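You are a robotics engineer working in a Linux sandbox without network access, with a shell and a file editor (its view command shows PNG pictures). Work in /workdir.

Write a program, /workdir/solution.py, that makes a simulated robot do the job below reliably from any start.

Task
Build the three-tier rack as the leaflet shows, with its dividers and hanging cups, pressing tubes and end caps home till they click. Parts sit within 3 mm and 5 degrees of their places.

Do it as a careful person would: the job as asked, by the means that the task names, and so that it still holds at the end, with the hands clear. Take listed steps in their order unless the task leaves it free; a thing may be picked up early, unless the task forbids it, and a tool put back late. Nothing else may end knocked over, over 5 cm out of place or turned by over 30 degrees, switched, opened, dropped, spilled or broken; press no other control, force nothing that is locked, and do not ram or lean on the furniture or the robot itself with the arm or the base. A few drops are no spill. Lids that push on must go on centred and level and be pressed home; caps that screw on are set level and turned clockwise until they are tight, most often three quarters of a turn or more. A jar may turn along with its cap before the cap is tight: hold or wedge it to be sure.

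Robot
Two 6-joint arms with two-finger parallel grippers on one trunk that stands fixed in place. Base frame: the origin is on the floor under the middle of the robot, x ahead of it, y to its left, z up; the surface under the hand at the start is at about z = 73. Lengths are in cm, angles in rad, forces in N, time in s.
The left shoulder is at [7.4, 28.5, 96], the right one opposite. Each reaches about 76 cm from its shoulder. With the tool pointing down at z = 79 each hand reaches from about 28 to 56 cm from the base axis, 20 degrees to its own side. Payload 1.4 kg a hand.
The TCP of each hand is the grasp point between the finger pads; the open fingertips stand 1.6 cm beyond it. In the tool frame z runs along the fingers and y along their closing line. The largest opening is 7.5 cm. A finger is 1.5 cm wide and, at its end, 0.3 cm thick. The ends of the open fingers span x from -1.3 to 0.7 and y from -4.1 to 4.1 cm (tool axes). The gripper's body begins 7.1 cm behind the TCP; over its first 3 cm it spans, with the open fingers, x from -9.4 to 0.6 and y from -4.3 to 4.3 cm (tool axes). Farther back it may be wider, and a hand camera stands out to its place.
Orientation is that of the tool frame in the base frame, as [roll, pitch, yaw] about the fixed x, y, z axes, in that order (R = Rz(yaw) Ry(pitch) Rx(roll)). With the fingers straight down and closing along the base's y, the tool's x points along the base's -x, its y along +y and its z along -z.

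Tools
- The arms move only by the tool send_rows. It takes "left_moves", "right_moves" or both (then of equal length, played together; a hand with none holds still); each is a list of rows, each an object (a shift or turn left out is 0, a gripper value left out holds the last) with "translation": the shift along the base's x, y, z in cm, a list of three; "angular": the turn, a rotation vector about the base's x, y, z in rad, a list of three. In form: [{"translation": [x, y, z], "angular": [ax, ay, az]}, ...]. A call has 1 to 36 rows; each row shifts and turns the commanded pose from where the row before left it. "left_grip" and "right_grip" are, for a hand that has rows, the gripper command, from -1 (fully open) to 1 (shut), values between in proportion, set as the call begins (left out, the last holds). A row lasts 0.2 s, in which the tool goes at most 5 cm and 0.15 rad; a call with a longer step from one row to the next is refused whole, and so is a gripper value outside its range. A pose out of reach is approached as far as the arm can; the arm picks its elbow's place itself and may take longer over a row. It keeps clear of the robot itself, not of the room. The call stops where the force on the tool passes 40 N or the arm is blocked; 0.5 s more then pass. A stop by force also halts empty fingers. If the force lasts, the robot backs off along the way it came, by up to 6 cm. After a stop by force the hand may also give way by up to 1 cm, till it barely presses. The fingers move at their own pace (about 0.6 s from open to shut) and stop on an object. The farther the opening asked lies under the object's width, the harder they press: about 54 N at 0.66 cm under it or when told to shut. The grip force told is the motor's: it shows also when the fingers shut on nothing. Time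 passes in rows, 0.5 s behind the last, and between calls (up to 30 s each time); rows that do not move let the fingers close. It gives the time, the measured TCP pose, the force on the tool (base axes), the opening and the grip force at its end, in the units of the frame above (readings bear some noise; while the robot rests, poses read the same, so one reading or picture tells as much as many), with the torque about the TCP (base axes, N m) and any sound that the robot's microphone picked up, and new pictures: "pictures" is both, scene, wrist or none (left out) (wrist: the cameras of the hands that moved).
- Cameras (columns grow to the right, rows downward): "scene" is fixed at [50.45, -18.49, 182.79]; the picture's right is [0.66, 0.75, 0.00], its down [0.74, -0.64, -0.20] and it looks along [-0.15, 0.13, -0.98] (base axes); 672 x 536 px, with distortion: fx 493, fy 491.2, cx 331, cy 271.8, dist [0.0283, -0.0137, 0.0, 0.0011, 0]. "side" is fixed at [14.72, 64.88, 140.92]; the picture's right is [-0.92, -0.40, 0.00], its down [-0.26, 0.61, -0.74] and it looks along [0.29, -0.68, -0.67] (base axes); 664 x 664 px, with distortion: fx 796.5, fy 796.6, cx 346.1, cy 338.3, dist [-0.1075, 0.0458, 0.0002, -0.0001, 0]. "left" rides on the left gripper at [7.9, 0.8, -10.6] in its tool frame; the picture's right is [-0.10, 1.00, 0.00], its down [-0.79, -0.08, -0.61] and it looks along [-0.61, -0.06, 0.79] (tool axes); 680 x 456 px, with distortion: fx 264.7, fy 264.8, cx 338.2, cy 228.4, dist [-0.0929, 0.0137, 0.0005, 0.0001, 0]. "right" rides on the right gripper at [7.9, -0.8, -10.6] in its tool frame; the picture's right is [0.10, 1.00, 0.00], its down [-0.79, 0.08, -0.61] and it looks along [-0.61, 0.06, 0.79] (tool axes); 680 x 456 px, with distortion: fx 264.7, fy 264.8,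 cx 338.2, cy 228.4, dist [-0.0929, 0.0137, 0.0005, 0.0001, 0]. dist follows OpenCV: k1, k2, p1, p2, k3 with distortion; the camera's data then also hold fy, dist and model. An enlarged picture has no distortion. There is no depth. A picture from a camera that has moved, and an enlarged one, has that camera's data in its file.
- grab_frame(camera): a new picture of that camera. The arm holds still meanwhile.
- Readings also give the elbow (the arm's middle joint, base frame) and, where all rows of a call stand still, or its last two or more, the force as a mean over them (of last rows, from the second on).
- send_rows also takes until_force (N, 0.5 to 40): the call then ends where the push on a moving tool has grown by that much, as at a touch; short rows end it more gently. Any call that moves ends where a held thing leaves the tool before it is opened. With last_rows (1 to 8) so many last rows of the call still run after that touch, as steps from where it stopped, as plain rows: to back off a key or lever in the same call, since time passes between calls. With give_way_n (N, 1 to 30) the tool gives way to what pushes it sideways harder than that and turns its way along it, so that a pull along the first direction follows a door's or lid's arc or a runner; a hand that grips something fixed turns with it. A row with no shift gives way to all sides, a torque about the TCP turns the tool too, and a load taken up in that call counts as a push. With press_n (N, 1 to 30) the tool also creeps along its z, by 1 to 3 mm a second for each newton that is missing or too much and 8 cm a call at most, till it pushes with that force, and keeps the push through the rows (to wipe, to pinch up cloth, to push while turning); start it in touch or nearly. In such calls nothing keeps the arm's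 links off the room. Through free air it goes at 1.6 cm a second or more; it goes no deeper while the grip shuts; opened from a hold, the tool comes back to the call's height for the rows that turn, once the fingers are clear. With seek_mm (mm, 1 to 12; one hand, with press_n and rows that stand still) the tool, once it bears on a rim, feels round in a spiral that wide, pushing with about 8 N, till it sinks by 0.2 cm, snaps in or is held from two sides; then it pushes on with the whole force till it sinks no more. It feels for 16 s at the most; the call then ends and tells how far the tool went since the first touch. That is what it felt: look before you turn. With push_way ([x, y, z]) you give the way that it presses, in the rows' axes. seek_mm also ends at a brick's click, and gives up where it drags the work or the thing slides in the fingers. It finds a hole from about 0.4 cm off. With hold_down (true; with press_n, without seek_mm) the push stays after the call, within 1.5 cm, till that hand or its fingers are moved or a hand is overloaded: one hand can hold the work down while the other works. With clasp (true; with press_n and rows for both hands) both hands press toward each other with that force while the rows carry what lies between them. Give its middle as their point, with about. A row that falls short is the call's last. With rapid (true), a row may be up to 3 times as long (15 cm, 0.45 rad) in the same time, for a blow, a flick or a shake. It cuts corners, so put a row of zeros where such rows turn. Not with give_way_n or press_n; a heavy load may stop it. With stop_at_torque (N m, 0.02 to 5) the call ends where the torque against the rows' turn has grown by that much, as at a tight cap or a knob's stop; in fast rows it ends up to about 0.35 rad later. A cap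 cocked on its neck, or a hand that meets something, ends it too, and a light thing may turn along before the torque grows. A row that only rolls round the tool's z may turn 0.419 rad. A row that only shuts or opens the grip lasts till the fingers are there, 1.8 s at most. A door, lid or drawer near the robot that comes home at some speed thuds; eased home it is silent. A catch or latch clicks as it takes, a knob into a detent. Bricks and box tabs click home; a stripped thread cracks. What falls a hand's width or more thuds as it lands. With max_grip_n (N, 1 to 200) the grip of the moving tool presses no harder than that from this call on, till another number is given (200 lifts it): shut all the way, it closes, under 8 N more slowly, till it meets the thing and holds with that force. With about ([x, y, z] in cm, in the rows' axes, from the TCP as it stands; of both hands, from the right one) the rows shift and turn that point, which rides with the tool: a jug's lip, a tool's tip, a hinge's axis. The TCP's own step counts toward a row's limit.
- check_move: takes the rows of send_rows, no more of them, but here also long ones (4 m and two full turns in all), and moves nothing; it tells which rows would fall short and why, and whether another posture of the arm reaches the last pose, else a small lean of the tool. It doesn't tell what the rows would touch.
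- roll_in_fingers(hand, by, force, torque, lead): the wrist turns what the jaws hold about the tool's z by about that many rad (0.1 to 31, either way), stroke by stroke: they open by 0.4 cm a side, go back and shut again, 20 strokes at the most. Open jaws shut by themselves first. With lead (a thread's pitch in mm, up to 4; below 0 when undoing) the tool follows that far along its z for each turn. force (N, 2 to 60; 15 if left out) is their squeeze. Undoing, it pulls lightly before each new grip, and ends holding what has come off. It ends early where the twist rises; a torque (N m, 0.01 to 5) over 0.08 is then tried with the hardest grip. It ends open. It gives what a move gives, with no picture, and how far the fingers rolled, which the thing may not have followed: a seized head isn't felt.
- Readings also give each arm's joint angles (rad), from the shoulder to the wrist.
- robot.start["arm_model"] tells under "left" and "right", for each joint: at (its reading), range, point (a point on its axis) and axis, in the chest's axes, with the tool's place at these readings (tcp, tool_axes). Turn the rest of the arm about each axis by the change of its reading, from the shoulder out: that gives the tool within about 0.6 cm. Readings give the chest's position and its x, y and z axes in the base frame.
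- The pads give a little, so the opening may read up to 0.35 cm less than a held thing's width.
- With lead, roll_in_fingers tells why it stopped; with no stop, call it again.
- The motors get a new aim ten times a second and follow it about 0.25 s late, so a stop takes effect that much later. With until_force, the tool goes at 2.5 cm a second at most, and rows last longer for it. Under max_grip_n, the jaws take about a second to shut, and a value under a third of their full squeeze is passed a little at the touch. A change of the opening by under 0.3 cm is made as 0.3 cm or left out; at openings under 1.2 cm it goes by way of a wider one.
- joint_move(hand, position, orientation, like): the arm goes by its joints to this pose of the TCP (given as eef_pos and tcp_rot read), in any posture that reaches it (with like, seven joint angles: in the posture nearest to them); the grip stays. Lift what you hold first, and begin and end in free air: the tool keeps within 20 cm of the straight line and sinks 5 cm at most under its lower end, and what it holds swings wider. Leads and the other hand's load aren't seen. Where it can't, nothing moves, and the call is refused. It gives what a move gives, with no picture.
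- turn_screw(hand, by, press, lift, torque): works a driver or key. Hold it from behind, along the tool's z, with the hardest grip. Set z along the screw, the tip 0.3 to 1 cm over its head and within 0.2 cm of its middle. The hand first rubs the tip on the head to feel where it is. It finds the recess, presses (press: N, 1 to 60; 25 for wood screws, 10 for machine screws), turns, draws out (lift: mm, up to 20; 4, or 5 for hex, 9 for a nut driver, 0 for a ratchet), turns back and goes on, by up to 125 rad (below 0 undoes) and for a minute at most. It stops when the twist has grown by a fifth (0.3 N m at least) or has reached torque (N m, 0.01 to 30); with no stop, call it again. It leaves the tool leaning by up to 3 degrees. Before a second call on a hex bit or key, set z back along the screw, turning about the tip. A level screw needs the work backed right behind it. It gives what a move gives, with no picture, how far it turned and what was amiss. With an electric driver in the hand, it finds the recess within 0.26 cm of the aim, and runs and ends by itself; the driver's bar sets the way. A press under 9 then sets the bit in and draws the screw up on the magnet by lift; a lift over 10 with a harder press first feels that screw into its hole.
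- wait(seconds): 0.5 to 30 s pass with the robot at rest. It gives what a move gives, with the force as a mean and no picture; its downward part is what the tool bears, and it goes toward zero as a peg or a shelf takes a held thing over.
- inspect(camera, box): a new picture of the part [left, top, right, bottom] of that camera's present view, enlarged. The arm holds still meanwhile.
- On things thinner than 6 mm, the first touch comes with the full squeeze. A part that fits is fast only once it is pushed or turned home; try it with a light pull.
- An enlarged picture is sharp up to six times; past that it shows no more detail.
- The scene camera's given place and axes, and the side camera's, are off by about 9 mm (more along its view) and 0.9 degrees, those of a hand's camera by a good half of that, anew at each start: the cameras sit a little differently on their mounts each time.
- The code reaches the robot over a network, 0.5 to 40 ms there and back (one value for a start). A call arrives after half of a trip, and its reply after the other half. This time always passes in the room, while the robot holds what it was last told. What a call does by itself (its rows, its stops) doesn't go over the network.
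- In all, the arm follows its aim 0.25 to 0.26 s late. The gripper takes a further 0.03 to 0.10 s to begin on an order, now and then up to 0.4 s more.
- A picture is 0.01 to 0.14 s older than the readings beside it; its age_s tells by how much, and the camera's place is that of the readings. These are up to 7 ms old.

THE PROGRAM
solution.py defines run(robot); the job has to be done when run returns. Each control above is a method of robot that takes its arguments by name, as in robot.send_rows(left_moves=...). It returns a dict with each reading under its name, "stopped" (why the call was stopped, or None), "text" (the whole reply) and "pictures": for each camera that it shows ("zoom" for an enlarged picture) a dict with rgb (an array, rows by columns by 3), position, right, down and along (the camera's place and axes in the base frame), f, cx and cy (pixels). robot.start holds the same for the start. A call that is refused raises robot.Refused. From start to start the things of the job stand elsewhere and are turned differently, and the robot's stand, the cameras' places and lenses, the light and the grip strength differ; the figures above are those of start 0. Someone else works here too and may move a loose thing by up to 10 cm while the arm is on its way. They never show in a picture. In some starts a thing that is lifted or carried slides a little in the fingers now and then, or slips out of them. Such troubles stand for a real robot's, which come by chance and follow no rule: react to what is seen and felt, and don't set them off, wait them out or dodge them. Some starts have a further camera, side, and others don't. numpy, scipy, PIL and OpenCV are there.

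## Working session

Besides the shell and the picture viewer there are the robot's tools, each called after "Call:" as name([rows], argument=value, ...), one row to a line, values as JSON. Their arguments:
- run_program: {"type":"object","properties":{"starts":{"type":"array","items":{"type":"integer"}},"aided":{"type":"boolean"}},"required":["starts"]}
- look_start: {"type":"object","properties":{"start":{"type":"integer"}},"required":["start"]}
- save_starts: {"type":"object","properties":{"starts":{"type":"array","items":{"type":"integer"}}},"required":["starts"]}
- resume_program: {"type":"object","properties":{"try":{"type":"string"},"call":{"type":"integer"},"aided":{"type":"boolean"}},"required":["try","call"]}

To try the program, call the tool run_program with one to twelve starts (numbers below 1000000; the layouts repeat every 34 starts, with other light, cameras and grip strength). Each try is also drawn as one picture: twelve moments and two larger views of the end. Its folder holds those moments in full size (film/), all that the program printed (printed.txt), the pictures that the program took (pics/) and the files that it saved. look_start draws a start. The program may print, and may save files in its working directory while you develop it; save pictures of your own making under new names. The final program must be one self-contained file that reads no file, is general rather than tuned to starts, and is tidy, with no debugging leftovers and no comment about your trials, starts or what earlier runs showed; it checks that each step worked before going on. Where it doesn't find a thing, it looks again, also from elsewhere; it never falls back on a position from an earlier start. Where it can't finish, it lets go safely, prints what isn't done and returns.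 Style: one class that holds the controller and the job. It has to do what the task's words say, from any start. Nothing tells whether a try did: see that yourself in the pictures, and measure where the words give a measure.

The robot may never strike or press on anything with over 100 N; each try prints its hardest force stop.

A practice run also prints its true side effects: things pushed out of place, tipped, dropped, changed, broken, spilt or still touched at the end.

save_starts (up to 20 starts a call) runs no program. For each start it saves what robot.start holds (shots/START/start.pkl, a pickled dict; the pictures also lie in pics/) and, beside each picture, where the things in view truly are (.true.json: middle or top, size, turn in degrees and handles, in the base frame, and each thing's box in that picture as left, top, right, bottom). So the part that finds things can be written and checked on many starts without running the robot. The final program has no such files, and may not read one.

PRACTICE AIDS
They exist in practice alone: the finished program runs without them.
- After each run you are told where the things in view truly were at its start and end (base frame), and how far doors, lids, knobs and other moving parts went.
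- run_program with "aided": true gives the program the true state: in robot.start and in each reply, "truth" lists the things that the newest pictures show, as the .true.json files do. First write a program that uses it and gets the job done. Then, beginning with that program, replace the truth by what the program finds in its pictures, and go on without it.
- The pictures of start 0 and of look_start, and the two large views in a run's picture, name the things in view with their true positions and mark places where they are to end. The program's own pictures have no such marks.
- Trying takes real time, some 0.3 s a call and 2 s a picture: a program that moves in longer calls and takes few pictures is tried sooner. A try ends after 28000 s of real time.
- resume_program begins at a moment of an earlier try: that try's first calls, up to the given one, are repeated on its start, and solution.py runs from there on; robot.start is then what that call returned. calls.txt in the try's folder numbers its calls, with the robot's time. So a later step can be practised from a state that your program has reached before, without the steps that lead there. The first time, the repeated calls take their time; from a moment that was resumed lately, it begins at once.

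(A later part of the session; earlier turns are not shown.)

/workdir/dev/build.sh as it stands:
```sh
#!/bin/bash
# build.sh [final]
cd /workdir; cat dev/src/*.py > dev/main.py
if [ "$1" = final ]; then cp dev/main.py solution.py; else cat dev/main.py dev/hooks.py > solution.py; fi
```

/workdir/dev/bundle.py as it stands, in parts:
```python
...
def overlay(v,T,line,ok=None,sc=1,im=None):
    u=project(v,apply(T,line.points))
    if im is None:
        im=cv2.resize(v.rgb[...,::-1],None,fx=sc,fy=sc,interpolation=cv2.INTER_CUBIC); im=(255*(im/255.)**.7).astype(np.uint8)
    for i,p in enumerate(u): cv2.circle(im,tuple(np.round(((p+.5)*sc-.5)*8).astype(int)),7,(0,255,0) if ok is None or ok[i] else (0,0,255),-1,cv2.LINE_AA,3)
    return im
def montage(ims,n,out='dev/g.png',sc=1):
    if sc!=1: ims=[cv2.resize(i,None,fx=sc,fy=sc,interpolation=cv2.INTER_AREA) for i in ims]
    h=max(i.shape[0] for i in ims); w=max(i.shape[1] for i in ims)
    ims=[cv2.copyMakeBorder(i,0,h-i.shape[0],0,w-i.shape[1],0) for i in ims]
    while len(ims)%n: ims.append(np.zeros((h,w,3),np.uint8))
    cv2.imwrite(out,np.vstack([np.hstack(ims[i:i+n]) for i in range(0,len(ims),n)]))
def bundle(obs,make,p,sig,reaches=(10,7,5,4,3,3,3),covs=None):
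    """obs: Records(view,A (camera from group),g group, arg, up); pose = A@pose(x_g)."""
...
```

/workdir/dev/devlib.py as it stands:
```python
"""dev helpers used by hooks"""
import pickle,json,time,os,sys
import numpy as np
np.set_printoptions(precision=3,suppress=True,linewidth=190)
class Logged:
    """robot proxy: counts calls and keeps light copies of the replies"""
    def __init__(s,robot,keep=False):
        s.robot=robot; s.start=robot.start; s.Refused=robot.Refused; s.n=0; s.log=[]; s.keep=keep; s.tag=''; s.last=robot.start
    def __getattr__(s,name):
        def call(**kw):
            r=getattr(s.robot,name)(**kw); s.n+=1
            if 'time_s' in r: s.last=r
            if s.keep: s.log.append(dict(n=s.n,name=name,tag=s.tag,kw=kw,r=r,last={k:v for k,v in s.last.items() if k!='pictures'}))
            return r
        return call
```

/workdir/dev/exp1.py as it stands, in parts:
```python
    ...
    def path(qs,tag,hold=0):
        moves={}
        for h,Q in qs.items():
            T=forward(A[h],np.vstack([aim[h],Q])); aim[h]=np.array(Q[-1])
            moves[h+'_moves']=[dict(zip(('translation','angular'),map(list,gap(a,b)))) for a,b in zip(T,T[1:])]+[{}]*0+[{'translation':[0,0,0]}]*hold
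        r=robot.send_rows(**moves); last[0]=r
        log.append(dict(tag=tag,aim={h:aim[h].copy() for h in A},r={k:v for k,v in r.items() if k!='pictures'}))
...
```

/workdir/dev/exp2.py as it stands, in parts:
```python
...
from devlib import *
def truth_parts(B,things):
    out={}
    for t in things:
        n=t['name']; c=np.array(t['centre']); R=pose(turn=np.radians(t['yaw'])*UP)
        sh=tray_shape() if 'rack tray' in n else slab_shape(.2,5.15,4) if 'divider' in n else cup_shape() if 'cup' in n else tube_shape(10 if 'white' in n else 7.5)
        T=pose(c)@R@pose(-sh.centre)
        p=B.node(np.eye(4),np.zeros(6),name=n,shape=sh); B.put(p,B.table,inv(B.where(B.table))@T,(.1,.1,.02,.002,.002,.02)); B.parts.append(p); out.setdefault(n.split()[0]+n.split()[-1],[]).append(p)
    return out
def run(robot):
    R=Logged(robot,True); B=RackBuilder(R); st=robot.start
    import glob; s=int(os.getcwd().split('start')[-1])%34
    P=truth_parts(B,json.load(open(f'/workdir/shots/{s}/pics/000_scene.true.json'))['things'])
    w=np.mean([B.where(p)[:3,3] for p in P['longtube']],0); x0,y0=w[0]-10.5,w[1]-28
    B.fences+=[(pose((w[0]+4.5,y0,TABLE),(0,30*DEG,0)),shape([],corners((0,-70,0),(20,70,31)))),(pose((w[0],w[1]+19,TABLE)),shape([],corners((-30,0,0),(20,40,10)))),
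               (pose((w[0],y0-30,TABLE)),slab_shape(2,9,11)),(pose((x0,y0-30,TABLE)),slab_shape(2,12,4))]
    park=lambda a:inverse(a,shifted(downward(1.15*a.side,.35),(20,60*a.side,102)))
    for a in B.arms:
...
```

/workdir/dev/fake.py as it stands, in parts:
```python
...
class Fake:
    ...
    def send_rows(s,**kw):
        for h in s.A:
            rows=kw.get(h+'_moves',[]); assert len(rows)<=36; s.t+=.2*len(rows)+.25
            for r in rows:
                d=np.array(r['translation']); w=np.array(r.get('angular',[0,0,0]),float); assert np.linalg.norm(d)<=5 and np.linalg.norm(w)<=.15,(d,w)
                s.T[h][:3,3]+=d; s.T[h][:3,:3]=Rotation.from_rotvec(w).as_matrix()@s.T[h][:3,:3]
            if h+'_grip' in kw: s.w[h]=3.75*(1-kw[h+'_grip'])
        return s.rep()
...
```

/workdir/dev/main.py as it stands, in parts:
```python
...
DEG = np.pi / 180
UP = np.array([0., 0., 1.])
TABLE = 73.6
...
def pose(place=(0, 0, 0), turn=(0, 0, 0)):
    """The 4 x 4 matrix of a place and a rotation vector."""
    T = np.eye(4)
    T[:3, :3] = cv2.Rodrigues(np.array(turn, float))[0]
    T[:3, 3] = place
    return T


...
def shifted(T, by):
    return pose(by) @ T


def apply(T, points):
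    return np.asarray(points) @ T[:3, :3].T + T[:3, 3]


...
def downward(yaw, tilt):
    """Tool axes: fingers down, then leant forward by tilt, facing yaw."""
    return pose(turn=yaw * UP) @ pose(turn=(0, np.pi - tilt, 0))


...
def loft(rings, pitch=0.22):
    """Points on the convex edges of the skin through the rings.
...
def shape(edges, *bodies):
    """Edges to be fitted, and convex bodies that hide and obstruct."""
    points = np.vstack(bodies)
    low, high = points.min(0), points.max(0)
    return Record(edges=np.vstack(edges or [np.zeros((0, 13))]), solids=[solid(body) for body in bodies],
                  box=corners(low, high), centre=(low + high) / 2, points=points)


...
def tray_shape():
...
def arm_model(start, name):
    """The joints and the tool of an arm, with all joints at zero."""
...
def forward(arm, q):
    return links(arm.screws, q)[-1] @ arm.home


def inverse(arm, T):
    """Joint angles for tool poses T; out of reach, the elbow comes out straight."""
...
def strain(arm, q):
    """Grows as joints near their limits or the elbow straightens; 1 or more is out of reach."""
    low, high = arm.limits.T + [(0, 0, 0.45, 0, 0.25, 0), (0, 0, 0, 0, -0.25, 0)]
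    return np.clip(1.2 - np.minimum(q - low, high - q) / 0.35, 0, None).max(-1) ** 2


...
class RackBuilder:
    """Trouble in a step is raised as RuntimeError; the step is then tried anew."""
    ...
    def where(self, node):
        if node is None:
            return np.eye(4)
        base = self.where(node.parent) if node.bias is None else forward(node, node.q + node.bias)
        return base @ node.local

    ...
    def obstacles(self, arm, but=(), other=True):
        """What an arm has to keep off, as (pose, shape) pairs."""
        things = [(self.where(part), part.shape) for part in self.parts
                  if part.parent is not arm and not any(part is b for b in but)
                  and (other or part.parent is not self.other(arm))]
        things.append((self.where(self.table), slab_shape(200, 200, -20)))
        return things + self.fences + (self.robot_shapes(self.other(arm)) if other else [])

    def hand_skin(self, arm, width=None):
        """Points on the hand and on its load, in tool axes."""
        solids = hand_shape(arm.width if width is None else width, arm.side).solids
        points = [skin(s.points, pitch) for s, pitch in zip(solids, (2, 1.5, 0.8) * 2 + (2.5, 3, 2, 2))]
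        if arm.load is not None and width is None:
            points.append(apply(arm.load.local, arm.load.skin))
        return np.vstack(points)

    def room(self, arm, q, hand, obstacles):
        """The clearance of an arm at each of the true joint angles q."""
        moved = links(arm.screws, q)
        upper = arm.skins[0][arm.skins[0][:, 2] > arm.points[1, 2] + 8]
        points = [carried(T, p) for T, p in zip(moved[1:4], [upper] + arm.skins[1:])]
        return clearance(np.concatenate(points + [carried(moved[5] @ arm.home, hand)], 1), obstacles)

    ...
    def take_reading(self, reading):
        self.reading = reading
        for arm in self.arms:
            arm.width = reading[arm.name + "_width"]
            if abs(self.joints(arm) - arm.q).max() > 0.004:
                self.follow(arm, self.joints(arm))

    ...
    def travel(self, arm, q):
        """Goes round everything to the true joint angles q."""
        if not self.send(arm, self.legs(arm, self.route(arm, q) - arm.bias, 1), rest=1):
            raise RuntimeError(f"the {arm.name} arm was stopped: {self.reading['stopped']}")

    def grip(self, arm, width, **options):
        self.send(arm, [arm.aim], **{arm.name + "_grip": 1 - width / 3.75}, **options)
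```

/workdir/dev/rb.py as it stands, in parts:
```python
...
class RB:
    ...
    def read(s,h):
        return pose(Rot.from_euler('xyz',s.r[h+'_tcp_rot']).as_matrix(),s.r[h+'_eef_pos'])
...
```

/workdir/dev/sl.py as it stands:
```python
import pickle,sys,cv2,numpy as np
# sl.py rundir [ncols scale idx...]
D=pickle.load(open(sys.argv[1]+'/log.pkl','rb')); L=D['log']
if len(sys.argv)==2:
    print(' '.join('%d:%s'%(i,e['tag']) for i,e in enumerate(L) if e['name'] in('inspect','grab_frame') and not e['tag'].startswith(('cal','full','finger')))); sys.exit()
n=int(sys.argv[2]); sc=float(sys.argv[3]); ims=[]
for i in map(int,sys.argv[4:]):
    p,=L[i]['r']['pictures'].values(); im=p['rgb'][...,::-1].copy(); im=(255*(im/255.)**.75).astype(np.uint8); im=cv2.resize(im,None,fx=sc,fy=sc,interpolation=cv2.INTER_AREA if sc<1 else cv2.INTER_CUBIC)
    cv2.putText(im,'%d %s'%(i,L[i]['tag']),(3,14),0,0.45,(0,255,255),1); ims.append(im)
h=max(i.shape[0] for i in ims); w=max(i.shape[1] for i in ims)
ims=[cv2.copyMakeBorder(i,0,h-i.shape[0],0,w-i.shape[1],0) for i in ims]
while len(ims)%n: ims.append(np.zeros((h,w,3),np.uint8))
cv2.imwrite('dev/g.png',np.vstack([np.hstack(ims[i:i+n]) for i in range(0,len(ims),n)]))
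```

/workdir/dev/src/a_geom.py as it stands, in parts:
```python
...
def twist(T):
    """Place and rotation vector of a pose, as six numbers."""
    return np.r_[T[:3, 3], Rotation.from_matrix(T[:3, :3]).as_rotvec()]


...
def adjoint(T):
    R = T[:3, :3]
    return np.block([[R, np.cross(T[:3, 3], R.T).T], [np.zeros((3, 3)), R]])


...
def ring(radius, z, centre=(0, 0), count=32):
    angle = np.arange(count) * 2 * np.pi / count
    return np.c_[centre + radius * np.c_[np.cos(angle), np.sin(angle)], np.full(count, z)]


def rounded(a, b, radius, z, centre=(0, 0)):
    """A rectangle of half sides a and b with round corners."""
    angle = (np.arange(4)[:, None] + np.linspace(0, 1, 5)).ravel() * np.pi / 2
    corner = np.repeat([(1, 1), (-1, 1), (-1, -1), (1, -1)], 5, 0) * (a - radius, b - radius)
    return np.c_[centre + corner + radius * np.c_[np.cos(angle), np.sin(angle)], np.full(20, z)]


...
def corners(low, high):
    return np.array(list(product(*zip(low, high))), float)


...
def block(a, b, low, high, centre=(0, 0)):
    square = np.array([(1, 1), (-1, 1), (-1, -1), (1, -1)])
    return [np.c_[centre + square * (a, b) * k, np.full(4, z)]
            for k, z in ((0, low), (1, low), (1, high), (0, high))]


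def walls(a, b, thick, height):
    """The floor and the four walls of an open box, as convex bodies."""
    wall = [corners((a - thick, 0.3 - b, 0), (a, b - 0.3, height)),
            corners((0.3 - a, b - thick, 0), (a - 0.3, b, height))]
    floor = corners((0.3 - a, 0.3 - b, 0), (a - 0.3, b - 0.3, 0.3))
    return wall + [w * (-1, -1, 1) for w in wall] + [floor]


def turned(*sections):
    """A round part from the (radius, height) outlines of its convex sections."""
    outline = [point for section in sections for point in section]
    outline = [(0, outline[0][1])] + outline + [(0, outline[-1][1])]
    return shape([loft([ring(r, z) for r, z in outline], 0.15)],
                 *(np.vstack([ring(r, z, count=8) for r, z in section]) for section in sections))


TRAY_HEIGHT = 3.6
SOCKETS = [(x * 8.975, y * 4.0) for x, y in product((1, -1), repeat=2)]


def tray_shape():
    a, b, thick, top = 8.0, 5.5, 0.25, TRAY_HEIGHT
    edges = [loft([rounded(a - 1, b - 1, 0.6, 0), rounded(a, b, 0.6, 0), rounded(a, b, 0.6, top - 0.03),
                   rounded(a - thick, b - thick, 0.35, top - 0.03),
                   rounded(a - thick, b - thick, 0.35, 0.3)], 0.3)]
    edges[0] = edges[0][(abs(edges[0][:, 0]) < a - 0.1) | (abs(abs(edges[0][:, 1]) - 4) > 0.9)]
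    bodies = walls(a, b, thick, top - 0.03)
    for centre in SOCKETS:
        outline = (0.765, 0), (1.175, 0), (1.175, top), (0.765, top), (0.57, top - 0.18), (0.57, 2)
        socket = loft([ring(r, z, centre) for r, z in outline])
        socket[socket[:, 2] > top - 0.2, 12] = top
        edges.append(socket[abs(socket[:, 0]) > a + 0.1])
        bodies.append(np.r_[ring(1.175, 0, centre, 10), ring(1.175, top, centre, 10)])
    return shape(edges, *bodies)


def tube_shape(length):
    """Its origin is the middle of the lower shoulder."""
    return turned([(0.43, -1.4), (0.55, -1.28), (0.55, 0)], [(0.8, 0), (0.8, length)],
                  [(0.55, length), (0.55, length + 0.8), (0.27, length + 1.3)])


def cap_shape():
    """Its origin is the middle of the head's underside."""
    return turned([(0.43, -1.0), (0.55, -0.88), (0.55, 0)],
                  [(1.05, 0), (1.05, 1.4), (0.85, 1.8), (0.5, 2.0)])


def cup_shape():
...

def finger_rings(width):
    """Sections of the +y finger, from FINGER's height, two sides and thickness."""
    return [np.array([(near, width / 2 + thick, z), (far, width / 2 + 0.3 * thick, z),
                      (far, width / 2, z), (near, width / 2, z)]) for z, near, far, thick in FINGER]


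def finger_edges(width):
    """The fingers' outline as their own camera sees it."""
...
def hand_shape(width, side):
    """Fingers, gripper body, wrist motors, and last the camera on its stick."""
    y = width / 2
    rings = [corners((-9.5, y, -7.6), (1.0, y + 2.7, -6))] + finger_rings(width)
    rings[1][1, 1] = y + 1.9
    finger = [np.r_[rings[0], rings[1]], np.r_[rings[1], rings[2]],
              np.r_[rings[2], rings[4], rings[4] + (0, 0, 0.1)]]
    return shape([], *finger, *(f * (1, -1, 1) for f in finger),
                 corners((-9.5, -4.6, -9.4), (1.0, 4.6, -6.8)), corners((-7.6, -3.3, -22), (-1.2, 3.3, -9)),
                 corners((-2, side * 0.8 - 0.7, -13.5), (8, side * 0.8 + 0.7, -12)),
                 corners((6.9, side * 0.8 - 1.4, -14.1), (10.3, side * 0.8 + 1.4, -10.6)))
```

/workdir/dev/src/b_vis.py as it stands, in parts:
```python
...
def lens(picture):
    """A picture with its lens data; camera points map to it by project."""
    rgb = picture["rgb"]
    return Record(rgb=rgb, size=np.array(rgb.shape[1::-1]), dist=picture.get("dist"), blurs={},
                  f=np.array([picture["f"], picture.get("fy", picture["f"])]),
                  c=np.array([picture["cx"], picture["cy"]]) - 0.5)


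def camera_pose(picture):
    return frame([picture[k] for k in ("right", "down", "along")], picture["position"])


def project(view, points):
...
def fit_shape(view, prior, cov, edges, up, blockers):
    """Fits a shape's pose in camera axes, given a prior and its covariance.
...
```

View /workdir/dev/g.png

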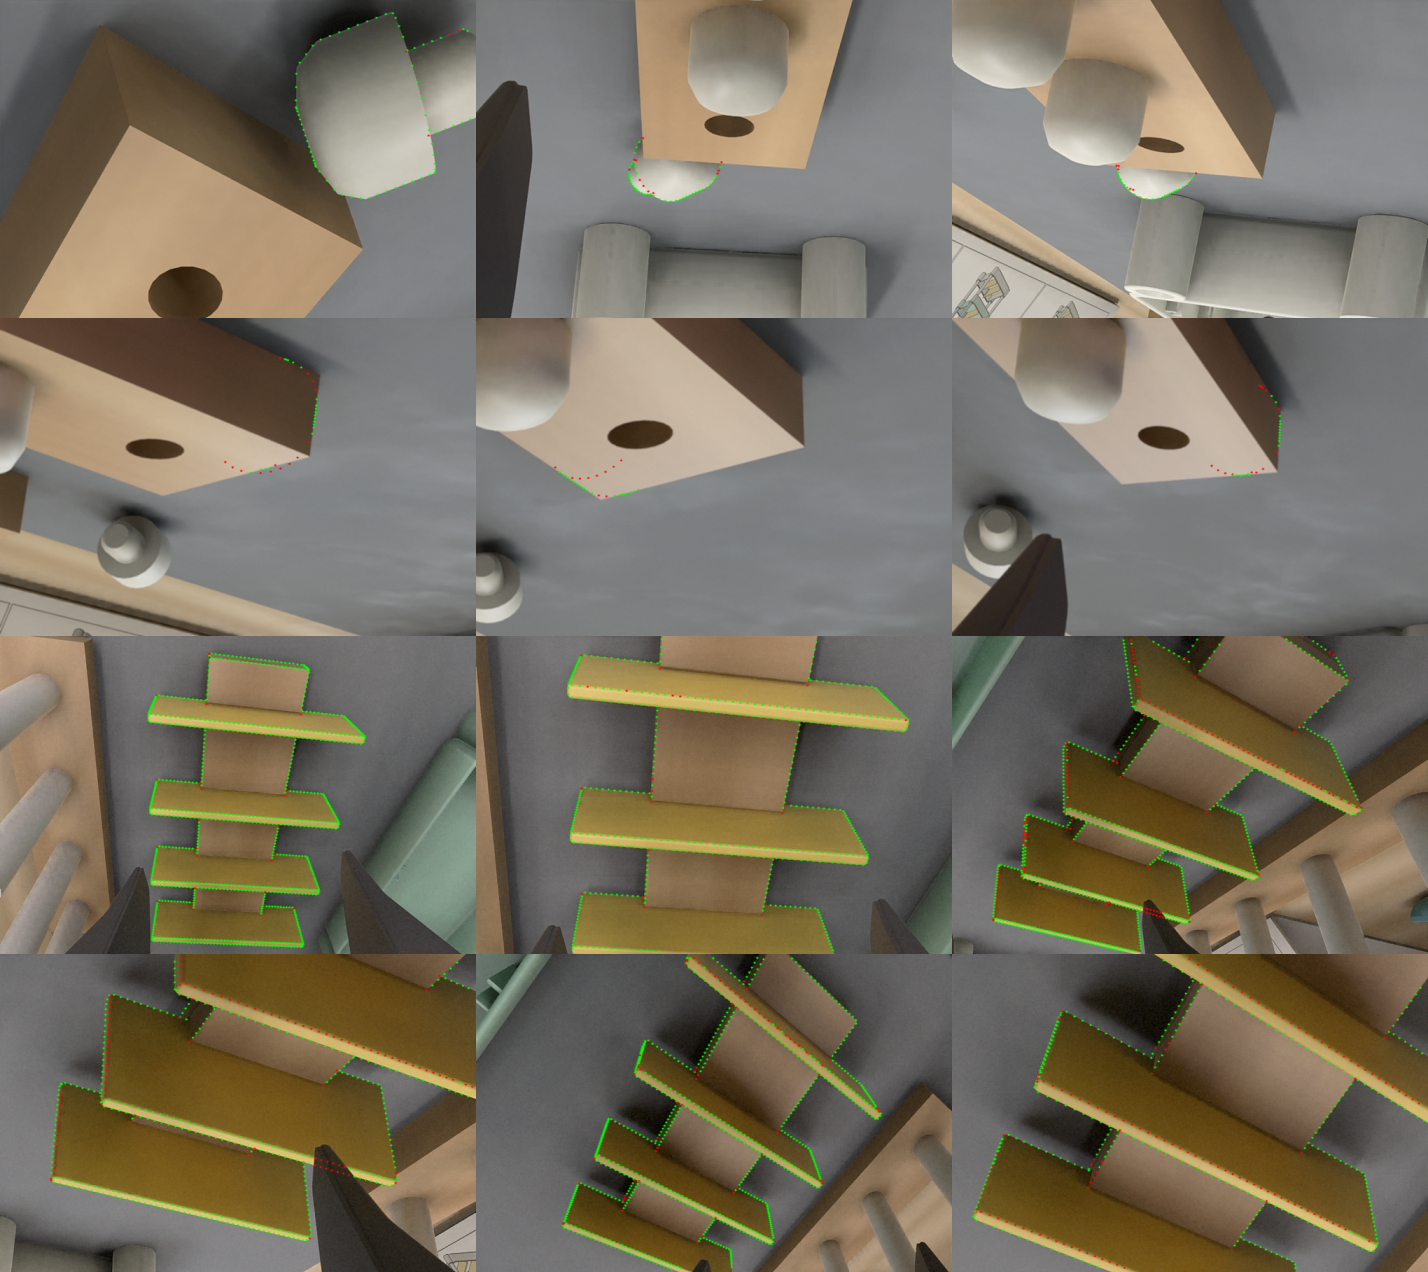

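```bash
cd /workdir; cat > dev/p6.py <<'E'
from bundle import *
base=tray_shape()
def make(p,arg):
    x0,g,t,d,top,ch,fl,tt=p
    E=[base.edges];B=[s.points for s in base.solids]
    for x in ((-x0,x0) if arg else (0,)):
        for sy in (1,-1):
            for sx in (1,-1):
                def R(w0,z): 
                    lo,hi=sorted((x+sx*w0,x+sx*(g+t))); return np.c_[(np.array([(1,1),(-1,1),(-1,-1),(1,-1)])*((hi-lo)/2,d/2)+((hi+lo)/2,sy*(5.25-d/2))),np.full(4,z)]
                r=[R(g,fl-.3),R(g,fl),R(g,top-ch),R(g+t-tt,top),R(g+t-tt,top)*(0,0,1)+R(g+t-tt,top).mean(0)*(1,1,0)]
                e=loft(r,.1); e=e[(abs(e[:,1])<5.24)&(e[:,2]>fl)]; E.append(e); B.append(np.vstack(r[1:]))
    return shape(E,*B)
p=[2.67,.28,.2,.4,3.3,.4,.3,.05]
obs=[];covs=[]
for s in (8,0,20,3,31):
    D=pickle.load(open(f'runs/009_start{s}/log.pkl','rb')); P=dict(D['parts'])
    for e in D['log']:
        if e['tag'].startswith('ribs') and e['name']=='inspect':
            pic,=e['r']['pictures'].values(); v=lens(pic); name=e['kw']['camera']; i=name=='right'; arm=arm_model(D['start'],name); b,m,eye=D['arms'][i]
            C=forward(arm,inverse(arm,camera_pose(pic)@inv(m))+b)@eye
            T=inv(C)@P[e['tag'][5:]]
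            f=fit_shape(v,T,np.diag([.2,.2,.2,.006,.006,.006])**2,base.edges,UP,lambda T:[(T,base.solids)])
            print(f and round(f.quality,2),end=' ')
            if f and f.quality>.7: obs.append(Record(view=v,A=f.T,g=len(covs),arg='cream' in e['tag'],up=UP)); covs.append(np.diag([.1,.1,.1,.005,.005,.005])**2)
p,x=bundle(obs,make,p,[.05,.1,.1,.2,.3,.3,.001,.05],covs=covs,reaches=(6,5,5,4,4,3,3,3))
ims=[]
for o in obs[:24:2]:
    X=np.array([[2.67*o.arg,y,2.2] for y in (5,-5)]); X=X[np.argmax(norm(apply(o.T,X),axis=1))]; u=project(o.view,apply(o.T,X))
    for im in (overlay(o.view,o.T,o.line,o.ok,sc=2),overlay(o.view,o.T,Record(points=np.zeros((0,3))),sc=2)):
        ims.append(cv2.getRectSubPix(im,(230,340),tuple(2*u)))
montage(ims[:18],6)
E
python dev/p6.py
```

```text
0.76 0.88 0.9 0.85 0.9 0.6 0.85 0.79 0.78 0.72 0.73 0.55 0.73 1.0 0.8 0.82 0.98 0.81 0.94 0.9 0.9 0.82 0.81 0.93 0.9 0.99 0.91 0.89 0.88 0.97 0.79 0.8 0.83 0.7 0.84 0.72 0.88 0.84 0.81 0.91 q 0.7618143527361759 p [2.711 0.251 0.296 0.513 3.395 0.306 0.3   0.131] 
sd [0.001 0.001 0.001 0.001 0.002 0.006 0.001 0.001]
```

View /workdir/dev/g.png

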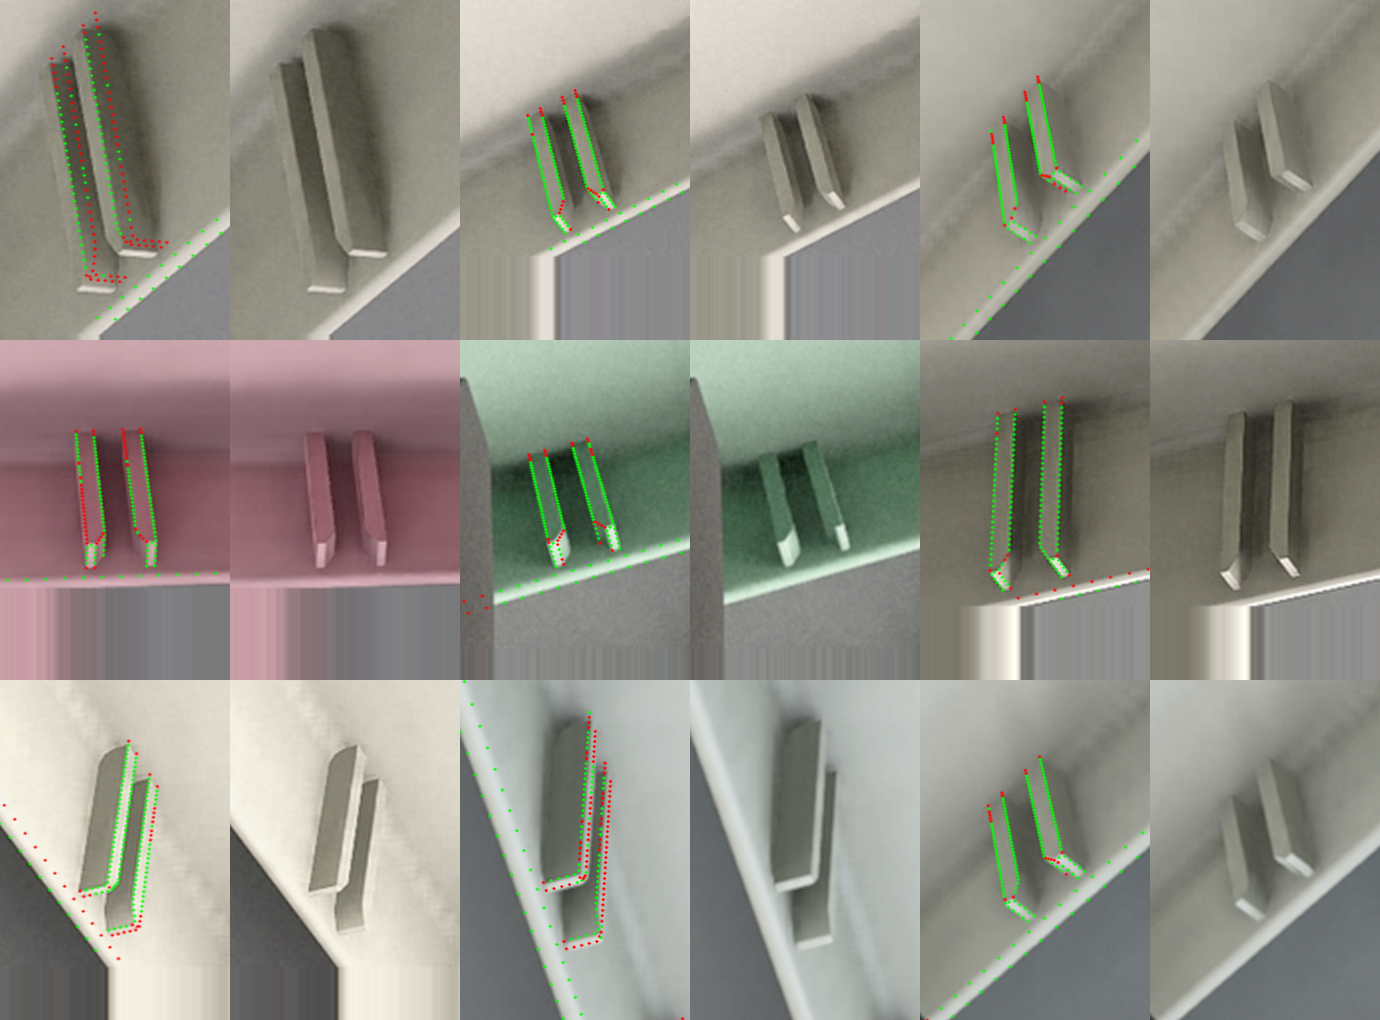

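```bash
cd /workdir
python - <<'E'
import re
p='/workdir/dev/src/a_geom.py'; s=open(p).read()
a=s.index('def turned('); b=s.index('def finger_rings(')
s=s[:a]+'''def turned(*sections):
    """A round part from the (radius, height) outlines of its convex sections."""
    outline = [point for section in sections for point in section]
    outline = [(0, outline[0][1])] + outline + [(0, outline[-1][1])]
    return shape([loft([ring(r, z) for r, z in outline], 0.15)],
                 *(np.vstack([ring(r, z, count=8) for r, z in section]) for section in sections))


TRAY_HEIGHT, TRAY_FLOOR = 3.6, 0.4
SOCKETS = [(x * 8.975, y * 4.0) for x, y in product((1, -1), repeat=2)]


def tray_shape():
    """Its origin is the middle of the bottom; the long walls run along x."""
    a, b, thick, top = 8.0, 5.5, 0.25, TRAY_HEIGHT
    edges = [loft([rounded(a - 1, b - 1, 0.6, 0), rounded(a, b, 0.6, 0), rounded(a, b, 0.6, top - 0.03),
                   rounded(a - thick, b - thick, 0.35, top - 0.03),
                   rounded(a - thick, b - thick, 0.35, TRAY_FLOOR)], 0.3)]
    edges[0] = edges[0][(abs(edges[0][:, 0]) < a - 0.1) | (abs(abs(edges[0][:, 1]) - 4) > 0.9)]
    bodies = walls(a, b, thick, top - 0.03)
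    for centre in SOCKETS:
        outline = (0.765, 0), (1.175, 0), (1.175, top), (0.765, top), (0.57, top - 0.18), (0.57, 2)
        socket = loft([ring(r, z, centre) for r, z in outline])
        socket[socket[:, 2] > top - 0.2, 12] = top
        edges.append(socket[abs(socket[:, 0]) > a + 0.1])
        bodies.append(np.r_[ring(1.175, 0, centre, 10), ring(1.175, top, centre, 10)])
    return shape(edges, *bodies)


def tube_shape(length):
    """Its origin is the middle of the lower shoulder."""
    return turned([(0.33, -1.5), (0.55, -1.27), (0.55, 0)], [(0.8, 0), (0.8, length)],
                  [(0.55, length), (0.55, length + 0.8), (0.3, length + 1.2)])


def cap_shape():
    """Its origin is the middle of the head's underside; the dome shows no creases."""
    cap = turned([(0.38, -1.2), (0.55, -1.0), (0.55, 0)], [(1.05, 0), (1.05, 1.2), (0.85, 1.6), (0.4, 1.8)])
    cap.edges[cap.edges[:, 2] > 0.5, 9] = 0
    return cap


def cup_shape():
    """Its origin is the middle of the bottom; the hook is on the +y side."""
    a, b, thick, rim, top = 2.5, 1.69, 0.23, 4.54, 4.84
    body = [rounded(a - 1, b - 1, 0.48, 0), rounded(a, b, 0.48, 0), rounded(a, b, 0.48, rim),
            rounded(a - thick, b - thick, 0.25, rim), rounded(a - thick, b - thick, 0.25, 0.3)]
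    roof, lip = block(1.41, 0.48, top - 0.25, top, (0, 1.925)), block(1.41, 0.13, 3, top - 0.25, (0, 2.275))
    hook = np.r_[loft(roof, 0.1), loft(lip, 0.1)]
    hook = hook[(abs(hook[:, 2] - top + 0.25) > 0.01) | (hook[:, 1] < 2.1)]
    hook = hook[(hook[:, 2] > 3.6) | (hook[:, 1] > 2.4)]
    return shape([loft(body, 0.15), hook], *walls(a, b, thick, rim), np.vstack(roof), np.vstack(lip))


def slab_shape(a, b, height, bevel=0):
    rings = block(a - bevel, b - bevel, bevel, height - bevel)
    return shape([loft(rings)], corners((-a, -b, 0), (a, b, height)))


FINGER = [(-4.75, 1.07, -4.71, 1.72), (-1.6, 0.88, -2.68, 0.63), (0, 0.76, -1.67, 0.41), (1.35, 0.68, -0.44, 0.28)]


'''+s[b:]
s=s.replace("rings[4] + (0, 0, 0.1)]]","rings[4] + (0, 0, 0.25)]]")
open(p,'w').write(s)
E
cat > dev/h5.py <<'E'
from bundle import *
import glob
# finger fit vs hand-eye result
for s in (8,0,20,3,31,13):
    D=pickle.load(open(f'runs/009_start{s}/log.pkl','rb'))
    for i,name in enumerate(('left','right')):
        b,m,eye=D['arms'][i]; v=lens(D['start']['pictures'][name])
        f=fit_shape(v,inv(m),adjoint(m)@np.diag([.3,.3,.6,.006,.006,.006])**2@adjoint(m).T,finger_edges(7.52),np.zeros(3),lambda T:[])
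        print(s,name,round(f.quality,2),twist(eye@f.T))
E
dev/build.sh; python dev/h5.py; sed -n 1,60p dev/h4.py
```

```text
8 left 0.94 [-0.115 -0.014  0.199 -0.001 -0.002  0.001]
8 right 0.99 [-0.096  0.01   0.265 -0.002  0.001  0.001]
0 left 0.97 [-0.006 -0.016  0.142  0.003  0.001 -0.002]
0 right 0.9 [-0.063  0.063  0.145 -0.002 -0.004 -0.001]
20 left 0.97 [-0.102 -0.051  0.27   0.005  0.    -0.   ]
20 right 0.94 [-0.03   0.018  0.227 -0.002  0.001 -0.   ]
3 left 0.92 [ 0.017 -0.061  0.159  0.004  0.006  0.   ]
3 right 0.97 [-0.058  0.019  0.198 -0.    -0.002 -0.   ]
31 left 0.93 [-0.041  0.019  0.255  0.001  0.005 -0.002]
31 right 0.91 [-0.03   0.005  0.131  0.002  0.001  0.002]
13 left 0.93 [-0.028  0.     0.147  0.005 -0.003 -0.005]
13 right 0.94 [-0.101  0.057  0.313 -0.004  0.001 -0.002]
from bundle import *
import main
MT={'left':pose([7.96,0.77,-10.64],[-0.4963,-0.5474,1.6013]),'right':pose([7.96,-0.77,-10.64],[-0.534,-0.484,1.415])}
def make(p,w):
    zt,z1,z2,z3, n0,n2,n3, f0,f1,f3, t0,t2,t3,dy=p
    lin=lambda z,za,zb,a,b:a+(b-a)*(z-za)/(zb-za)
    main.FINGER=[(zt,n0,f0,t0),(z1,lin(z1,zt,z2,n0,n2),f1,lin(z1,zt,z2,t0,t2)),(z2,n2,lin(z2,z1,z3,f1,f3),t2),(z3,n3,f3,t3)][::-1]
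    return Record(edges=finger_edges(w+2*dy),solids=[solid(corners((50,50,50),(51,51,51)))])
p=[1.5,.15,-1.25,-4.9,.54,.7,.9,-.58,-1.78,-5,.23,.62,1.95,0]
obs=[];covs=[]; res=pickle.load(open('dev/k3.pkl','rb')); K=[]
def first(v,h):
    A=adjoint(MT[h]); c=A@np.diag(np.r_[.28,.28,.57,.006,.006,.006]**2)@A.T
    return fit_shape(v,inv(MT[h]),c,make(p,7.5).edges,np.zeros(3),lambda T:[])
for s in (0,8,13,20,3,31):
    D=pickle.load(open(f'runs/009_start{s}/log.pkl','rb'))
    for h in MT:
        y=res['C',1,s][24*(h=='right'):][6:12]; M=MT[h]@pose(y[:3],y[3:]); f=None
        for e in D['log']:
            if e['tag'].startswith('finger') and e['kw'].get('camera')==h:
                v=lens(list(e['r']['pictures'].values())[0]); f=f or first(v,h)
                obs.append(Record(view=v,A=f.T,g=len(covs),arg=7.5,up=np.zeros(3),h=h))
        covs.append(np.diag(np.r_[1,1,1,.01,.01,.01]**2)); K.append((M,obs[-1]))
    del D
for it in range(3):
    p,x=bundle(obs,make,p,[1e-3,.3,.3,.3,1e-3,.01,.02,1e-3,.2,.5,.03,.2,.3,1e-3],(5,4,3,3),covs)
    E=np.array([twist(M@o.T) for M,o in K]); print('tool frame err mean',E.mean(0),'std',E.std(0))
    for o in obs: o.A=o.T
    m=E.mean(0); p=p+np.r_[[m[2]]*4,[m[0]]*6,0,0,0,0]
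    for o in obs: o.A=o.A@pose((-m[0],0,-m[2]))
make(p,7.5); print(np.round(main.FINGER,2).tolist()); print(E)
```

```bash
cd /workdir; python - <<'E'
p='/workdir/dev/src/a_geom.py'; s=open(p).read()
s=s.replace("FINGER = [(-4.75, 1.07, -4.71, 1.72), (-1.6, 0.88, -2.68, 0.63), (0, 0.76, -1.67, 0.41), (1.35, 0.68, -0.44, 0.28)]","FINGER = [(-4.55, 1.02, -4.76, 1.72), (-1.4, 0.83, -2.73, 0.63), (0.2, 0.71, -1.72, 0.41), (1.55, 0.63, -0.49, 0.28)]")
s=s.replace("rings[4] + (0, 0, 0.25)]]","rings[4] + (0, 0, 0.05)]]")
open(p,'w').write(s)
E
dev/build.sh; python dev/h5.py | head -4
cat > dev/exp3.py <<'E'


import sys; sys.path.insert(0,'/workdir/dev')
from devlib import *
def run(robot):
    R=Logged(robot,True); B=RackBuilder(R); st=robot.start
    s=int(os.getcwd().split('start')[-1])%34
    P=truth_parts(B,json.load(open(f'/workdir/shots/{s}/pics/000_scene.true.json'))['things'])
    w=np.mean([B.where(p)[:3,3] for p in P['longtube']],0); x0,y0=w[0]-10.5,w[1]-28
    B.fences+=[(pose((w[0]+4.5,y0,TABLE),(0,30*DEG,0)),shape([],corners((0,-70,0),(20,70,31)))),(pose((w[0],w[1]+19,TABLE)),shape([],corners((-30,0,0),(20,40,10)))),
               (pose((w[0],y0-30,TABLE)),slab_shape(2,9,11)),(pose((x0,y0-30,TABLE)),slab_shape(2,12,4))]
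    park=lambda a:inverse(a,shifted(downward(1.15*a.side,.35),(20,60*a.side,102)))
    for a in B.arms[::-1]: B.travel(a,park(a))
    rng=np.random.default_rng(s); a=B.arms[s%2]; M=a.name+'_moves'
    B.grip(a,0); out=[]
    def rows(tag,L,**kw):
        R.tag=tag; B.take_reading(R.send_rows(**{M:[{'translation':list(map(float,r))} for r in L]},**kw))
    for tilt in (10,40):
        obs=B.obstacles(a); obs=[o for o in obs if o[1].box[:,0].max()<150]
        for k in range(2000):
            X=np.array([rng.uniform(32,46),y0+rng.uniform(-14,14),TABLE+4.0]); yaw=np.arctan2(X[1]-30*a.side,X[0]-6)+rng.normal()*.2
            T=shifted(downward(yaw,tilt*DEG),X); q=inverse(a,T); q2=inverse(a,shifted(T,(0,0,-2.5)))
            if strain(a,q)<.3 and B.room(a,q2[None],B.hand_skin(a),obs)[0]>2.5: break
        else: continue
        B.travel(a,q); R.log[-1]['aim']=a.aim
        Z=[(0,0,0)]
        rows('still',Z*4)
        rows('touch',[(0,0,-.3)]*16,until_force=6)
        rows('still',Z*4)
        for k in range(10):
            rows('step',[(0,0,-.3)]+Z*3)
            if B.reading['stopped'] or abs(B.reading[a.name+'_wrist_force'][2])>32: break
        rows('up',[(0,0,1)]*4+Z*3)
        rows('touch',[(0,0,-.3)]*20,until_force=6)
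        rows('press10',Z*10,press_n=10,push_way=[0,0,-1])
        rows('still',Z*4)
        rows('press25',Z*10,press_n=25,push_way=[0,0,-1])
        rows('still',Z*4)
        rows('up',[(0,0,1)]*4+Z*3)
        rows('ram',[(0,0,-.5)]*20)
        rows('still',Z*4)
        rows('up',[(0,0,1)]*5+Z*3)
        a.aim=a.q
    pickle.dump(dict(start=st,log=R.log,arm=a.name),open('log.pkl','wb'))
E
python - <<'E'
s=open('/workdir/dev/exp2.py').read(); a=s.index('def truth_parts'); b=s.index('def run')
t=open('/workdir/dev/exp3.py').read().replace('def run(',s[a:b]+'def run(');open('/workdir/dev/exp3.py','w').write(t)
E
cat dev/main.py dev/exp3.py > solution.py; python dev/fake.py 0;  python dev/fake.py 3
```

```text
8 left 0.95 [-0.065 -0.014 -0.001 -0.001 -0.002  0.001]
8 right 0.99 [-0.047  0.01   0.067 -0.002  0.001  0.001]
0 left 0.96 [ 0.042 -0.017 -0.051  0.004  0.001 -0.002]
0 right 0.89 [-0.014  0.062 -0.049 -0.002 -0.004 -0.001]
cpu 0.15961837768554688 sim 105.69999999999995
cpu 0.17494654655456543 sim 103.89999999999995
```

Call:
run_program(starts=[0,3])

```text
start 0: the program ran to its end; ended at 98 s after 51 calls; force stops 2, the hardest at 43 N; side effects: none; picture: runs/010_start0/film.png
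truly, at the start (base frame, cm): cream rack tray middle [40.4, -12.4, 75.4], turned -42.0 degrees; green rack tray middle [24.6, 18.8, 75.4], turned 71.0 degrees; pink rack tray middle [27.0, -38.8, 75.4], turned 88.0 degrees; yellow tray divider middle [40.5, 29.9, 76.2], turned -90.0 degrees; yellow tray divider middle [40.5, 25.3, 76.2], turned -90.0 degrees; yellow tray divider middle [40.5, 20.7, 76.2], turned -90.0 degrees; yellow tray divider middle [40.5, 16.1, 76.2], turned -90.0 degrees; purple hanging cup middle [23.9, -1.9, 76.0], turned -170.0 degrees; purple hanging cup middle [18.7, -14.0, 76.0], turned -1.0 degrees; long white tube middle [51.0, 29.9, 80.2], turned -90.0 degrees; long white tube middle [51.0, 25.3, 80.2], turned -90.0 degrees; long white tube middle [51.0, 20.7, 80.2], turned -90.0 degrees; long white tube middle [51.0, 16.1, 80.2], turned -90.0 degrees; short blue tube middle [51.0, -28.1, 79.0], turned -90.0 degrees; short blue tube middle [51.0, -32.7, 79.0], turned -90.0 degrees; short blue tube middle [51.0, -37.3, 79.0], turned -90.0 degrees
truly, at the end (base frame, cm): cream rack tray middle [40.4, -12.4, 75.4], turned -42.0 degrees; green rack tray middle [24.6, 18.8, 75.4], turned 71.0 degrees; pink rack tray middle [27.0, -38.8, 75.4], turned 88.0 degrees; yellow tray divider middle [40.5, 29.9, 76.2], turned -90.0 degrees; yellow tray divider middle [40.5, 25.3, 76.2], turned -90.0 degrees; yellow tray divider middle [40.5, 20.7, 76.2], turned -90.0 degrees; yellow tray divider middle [40.5, 16.1, 76.2], turned -90.0 degrees; purple hanging cup middle [23.9, -1.9, 76.0], turned -170.0 degrees; purple hanging cup middle [18.7, -14.0, 76.0], turned -1.0 degrees; long white tube middle [51.0, 29.9, 80.2], turned -90.0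 degrees; long white tube middle [51.0, 25.3, 80.2], turned -90.0 degrees; long white tube middle [51.0, 20.7, 80.2], turned -90.0 degrees; long white tube middle [51.0, 16.1, 80.2], turned -90.0 degrees; short blue tube middle [51.0, -28.1, 79.0], turned -90.0 degrees; short blue tube middle [51.0, -32.7, 79.0], turned -90.0 degrees; short blue tube middle [51.0, -37.3, 79.0], turned -90.0 degrees

start 3: the program ran to its end; ended at 96 s after 51 calls; force stops 2, the hardest at 45 N; side effects: none; picture: runs/010_start3/film.png
truly, at the start (base frame, cm): cream rack tray middle [46.3, 12.9, 75.4], turned 123.0 degrees; green rack tray middle [36.5, 37.3, 75.4], turned -89.0 degrees; pink rack tray middle [37.1, -20.7, 75.4], turned -89.0 degrees; yellow tray divider middle [50.5, 44.4, 76.2], turned -89.0 degrees; yellow tray divider middle [50.5, 39.8, 76.2], turned -89.0 degrees; yellow tray divider middle [50.5, 35.2, 76.2], turned -89.0 degrees; yellow tray divider middle [50.6, 30.6, 76.2], turned -89.0 degrees; purple hanging cup middle [31.0, 17.8, 76.0], turned 77.0 degrees; purple hanging cup middle [33.2, -5.9, 76.0], turned 93.0 degrees; long white tube middle [60.9, 44.5, 80.2], turned -89.0 degrees; long white tube middle [61.0, 39.9, 80.2], turned -89.0 degrees; long white tube middle [61.0, 35.3, 80.2], turned -89.0 degrees; long white tube middle [61.1, 30.7, 80.2], turned -89.0 degrees; short blue tube middle [61.5, -13.5, 79.0], turned -89.0 degrees; short blue tube middle [61.6, -18.1, 79.0], turned -89.0 degrees; short blue tube middle [61.6, -22.7, 79.0], turned -89.0 degrees
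truly, at the end (base frame, cm): cream rack tray middle [46.3, 13.0, 75.4], turned 123.0 degrees; green rack tray middle [36.5, 37.4, 75.4], turned -89.0 degrees; pink rack tray middle [37.1, -20.6, 75.4], turned -89.0 degrees; yellow tray divider middle [50.5, 44.4, 76.2], turned -89.0 degrees; yellow tray divider middle [50.5, 39.8, 76.2], turned -89.0 degrees; yellow tray divider middle [50.6, 35.2, 76.2], turned -89.0 degrees; yellow tray divider middle [50.6, 30.6, 76.2], turned -89.0 degrees; purple hanging cup middle [31.0, 17.9, 76.0], turned 77.0 degrees; purple hanging cup middle [33.2, -5.9, 76.0], turned 93.0 degrees; long white tube middle [61.0, 44.5, 80.2], turned -89.0 degrees; long white tube middle [61.0, 39.9, 80.2], turned -89.0 degrees; long white tube middle [61.1, 35.3, 80.2], turned -89.0 degrees; long white tube middle [61.1, 30.7, 80.2], turned -89.0 degrees; short blue tube middle [61.5, -13.5, 79.0], turned -89.0 degrees; short blue tube middle [61.6, -18.1, 79.0], turned -89.0 degrees; short blue tube middle [61.6, -22.7, 79.0], turned -89.0 degrees
```

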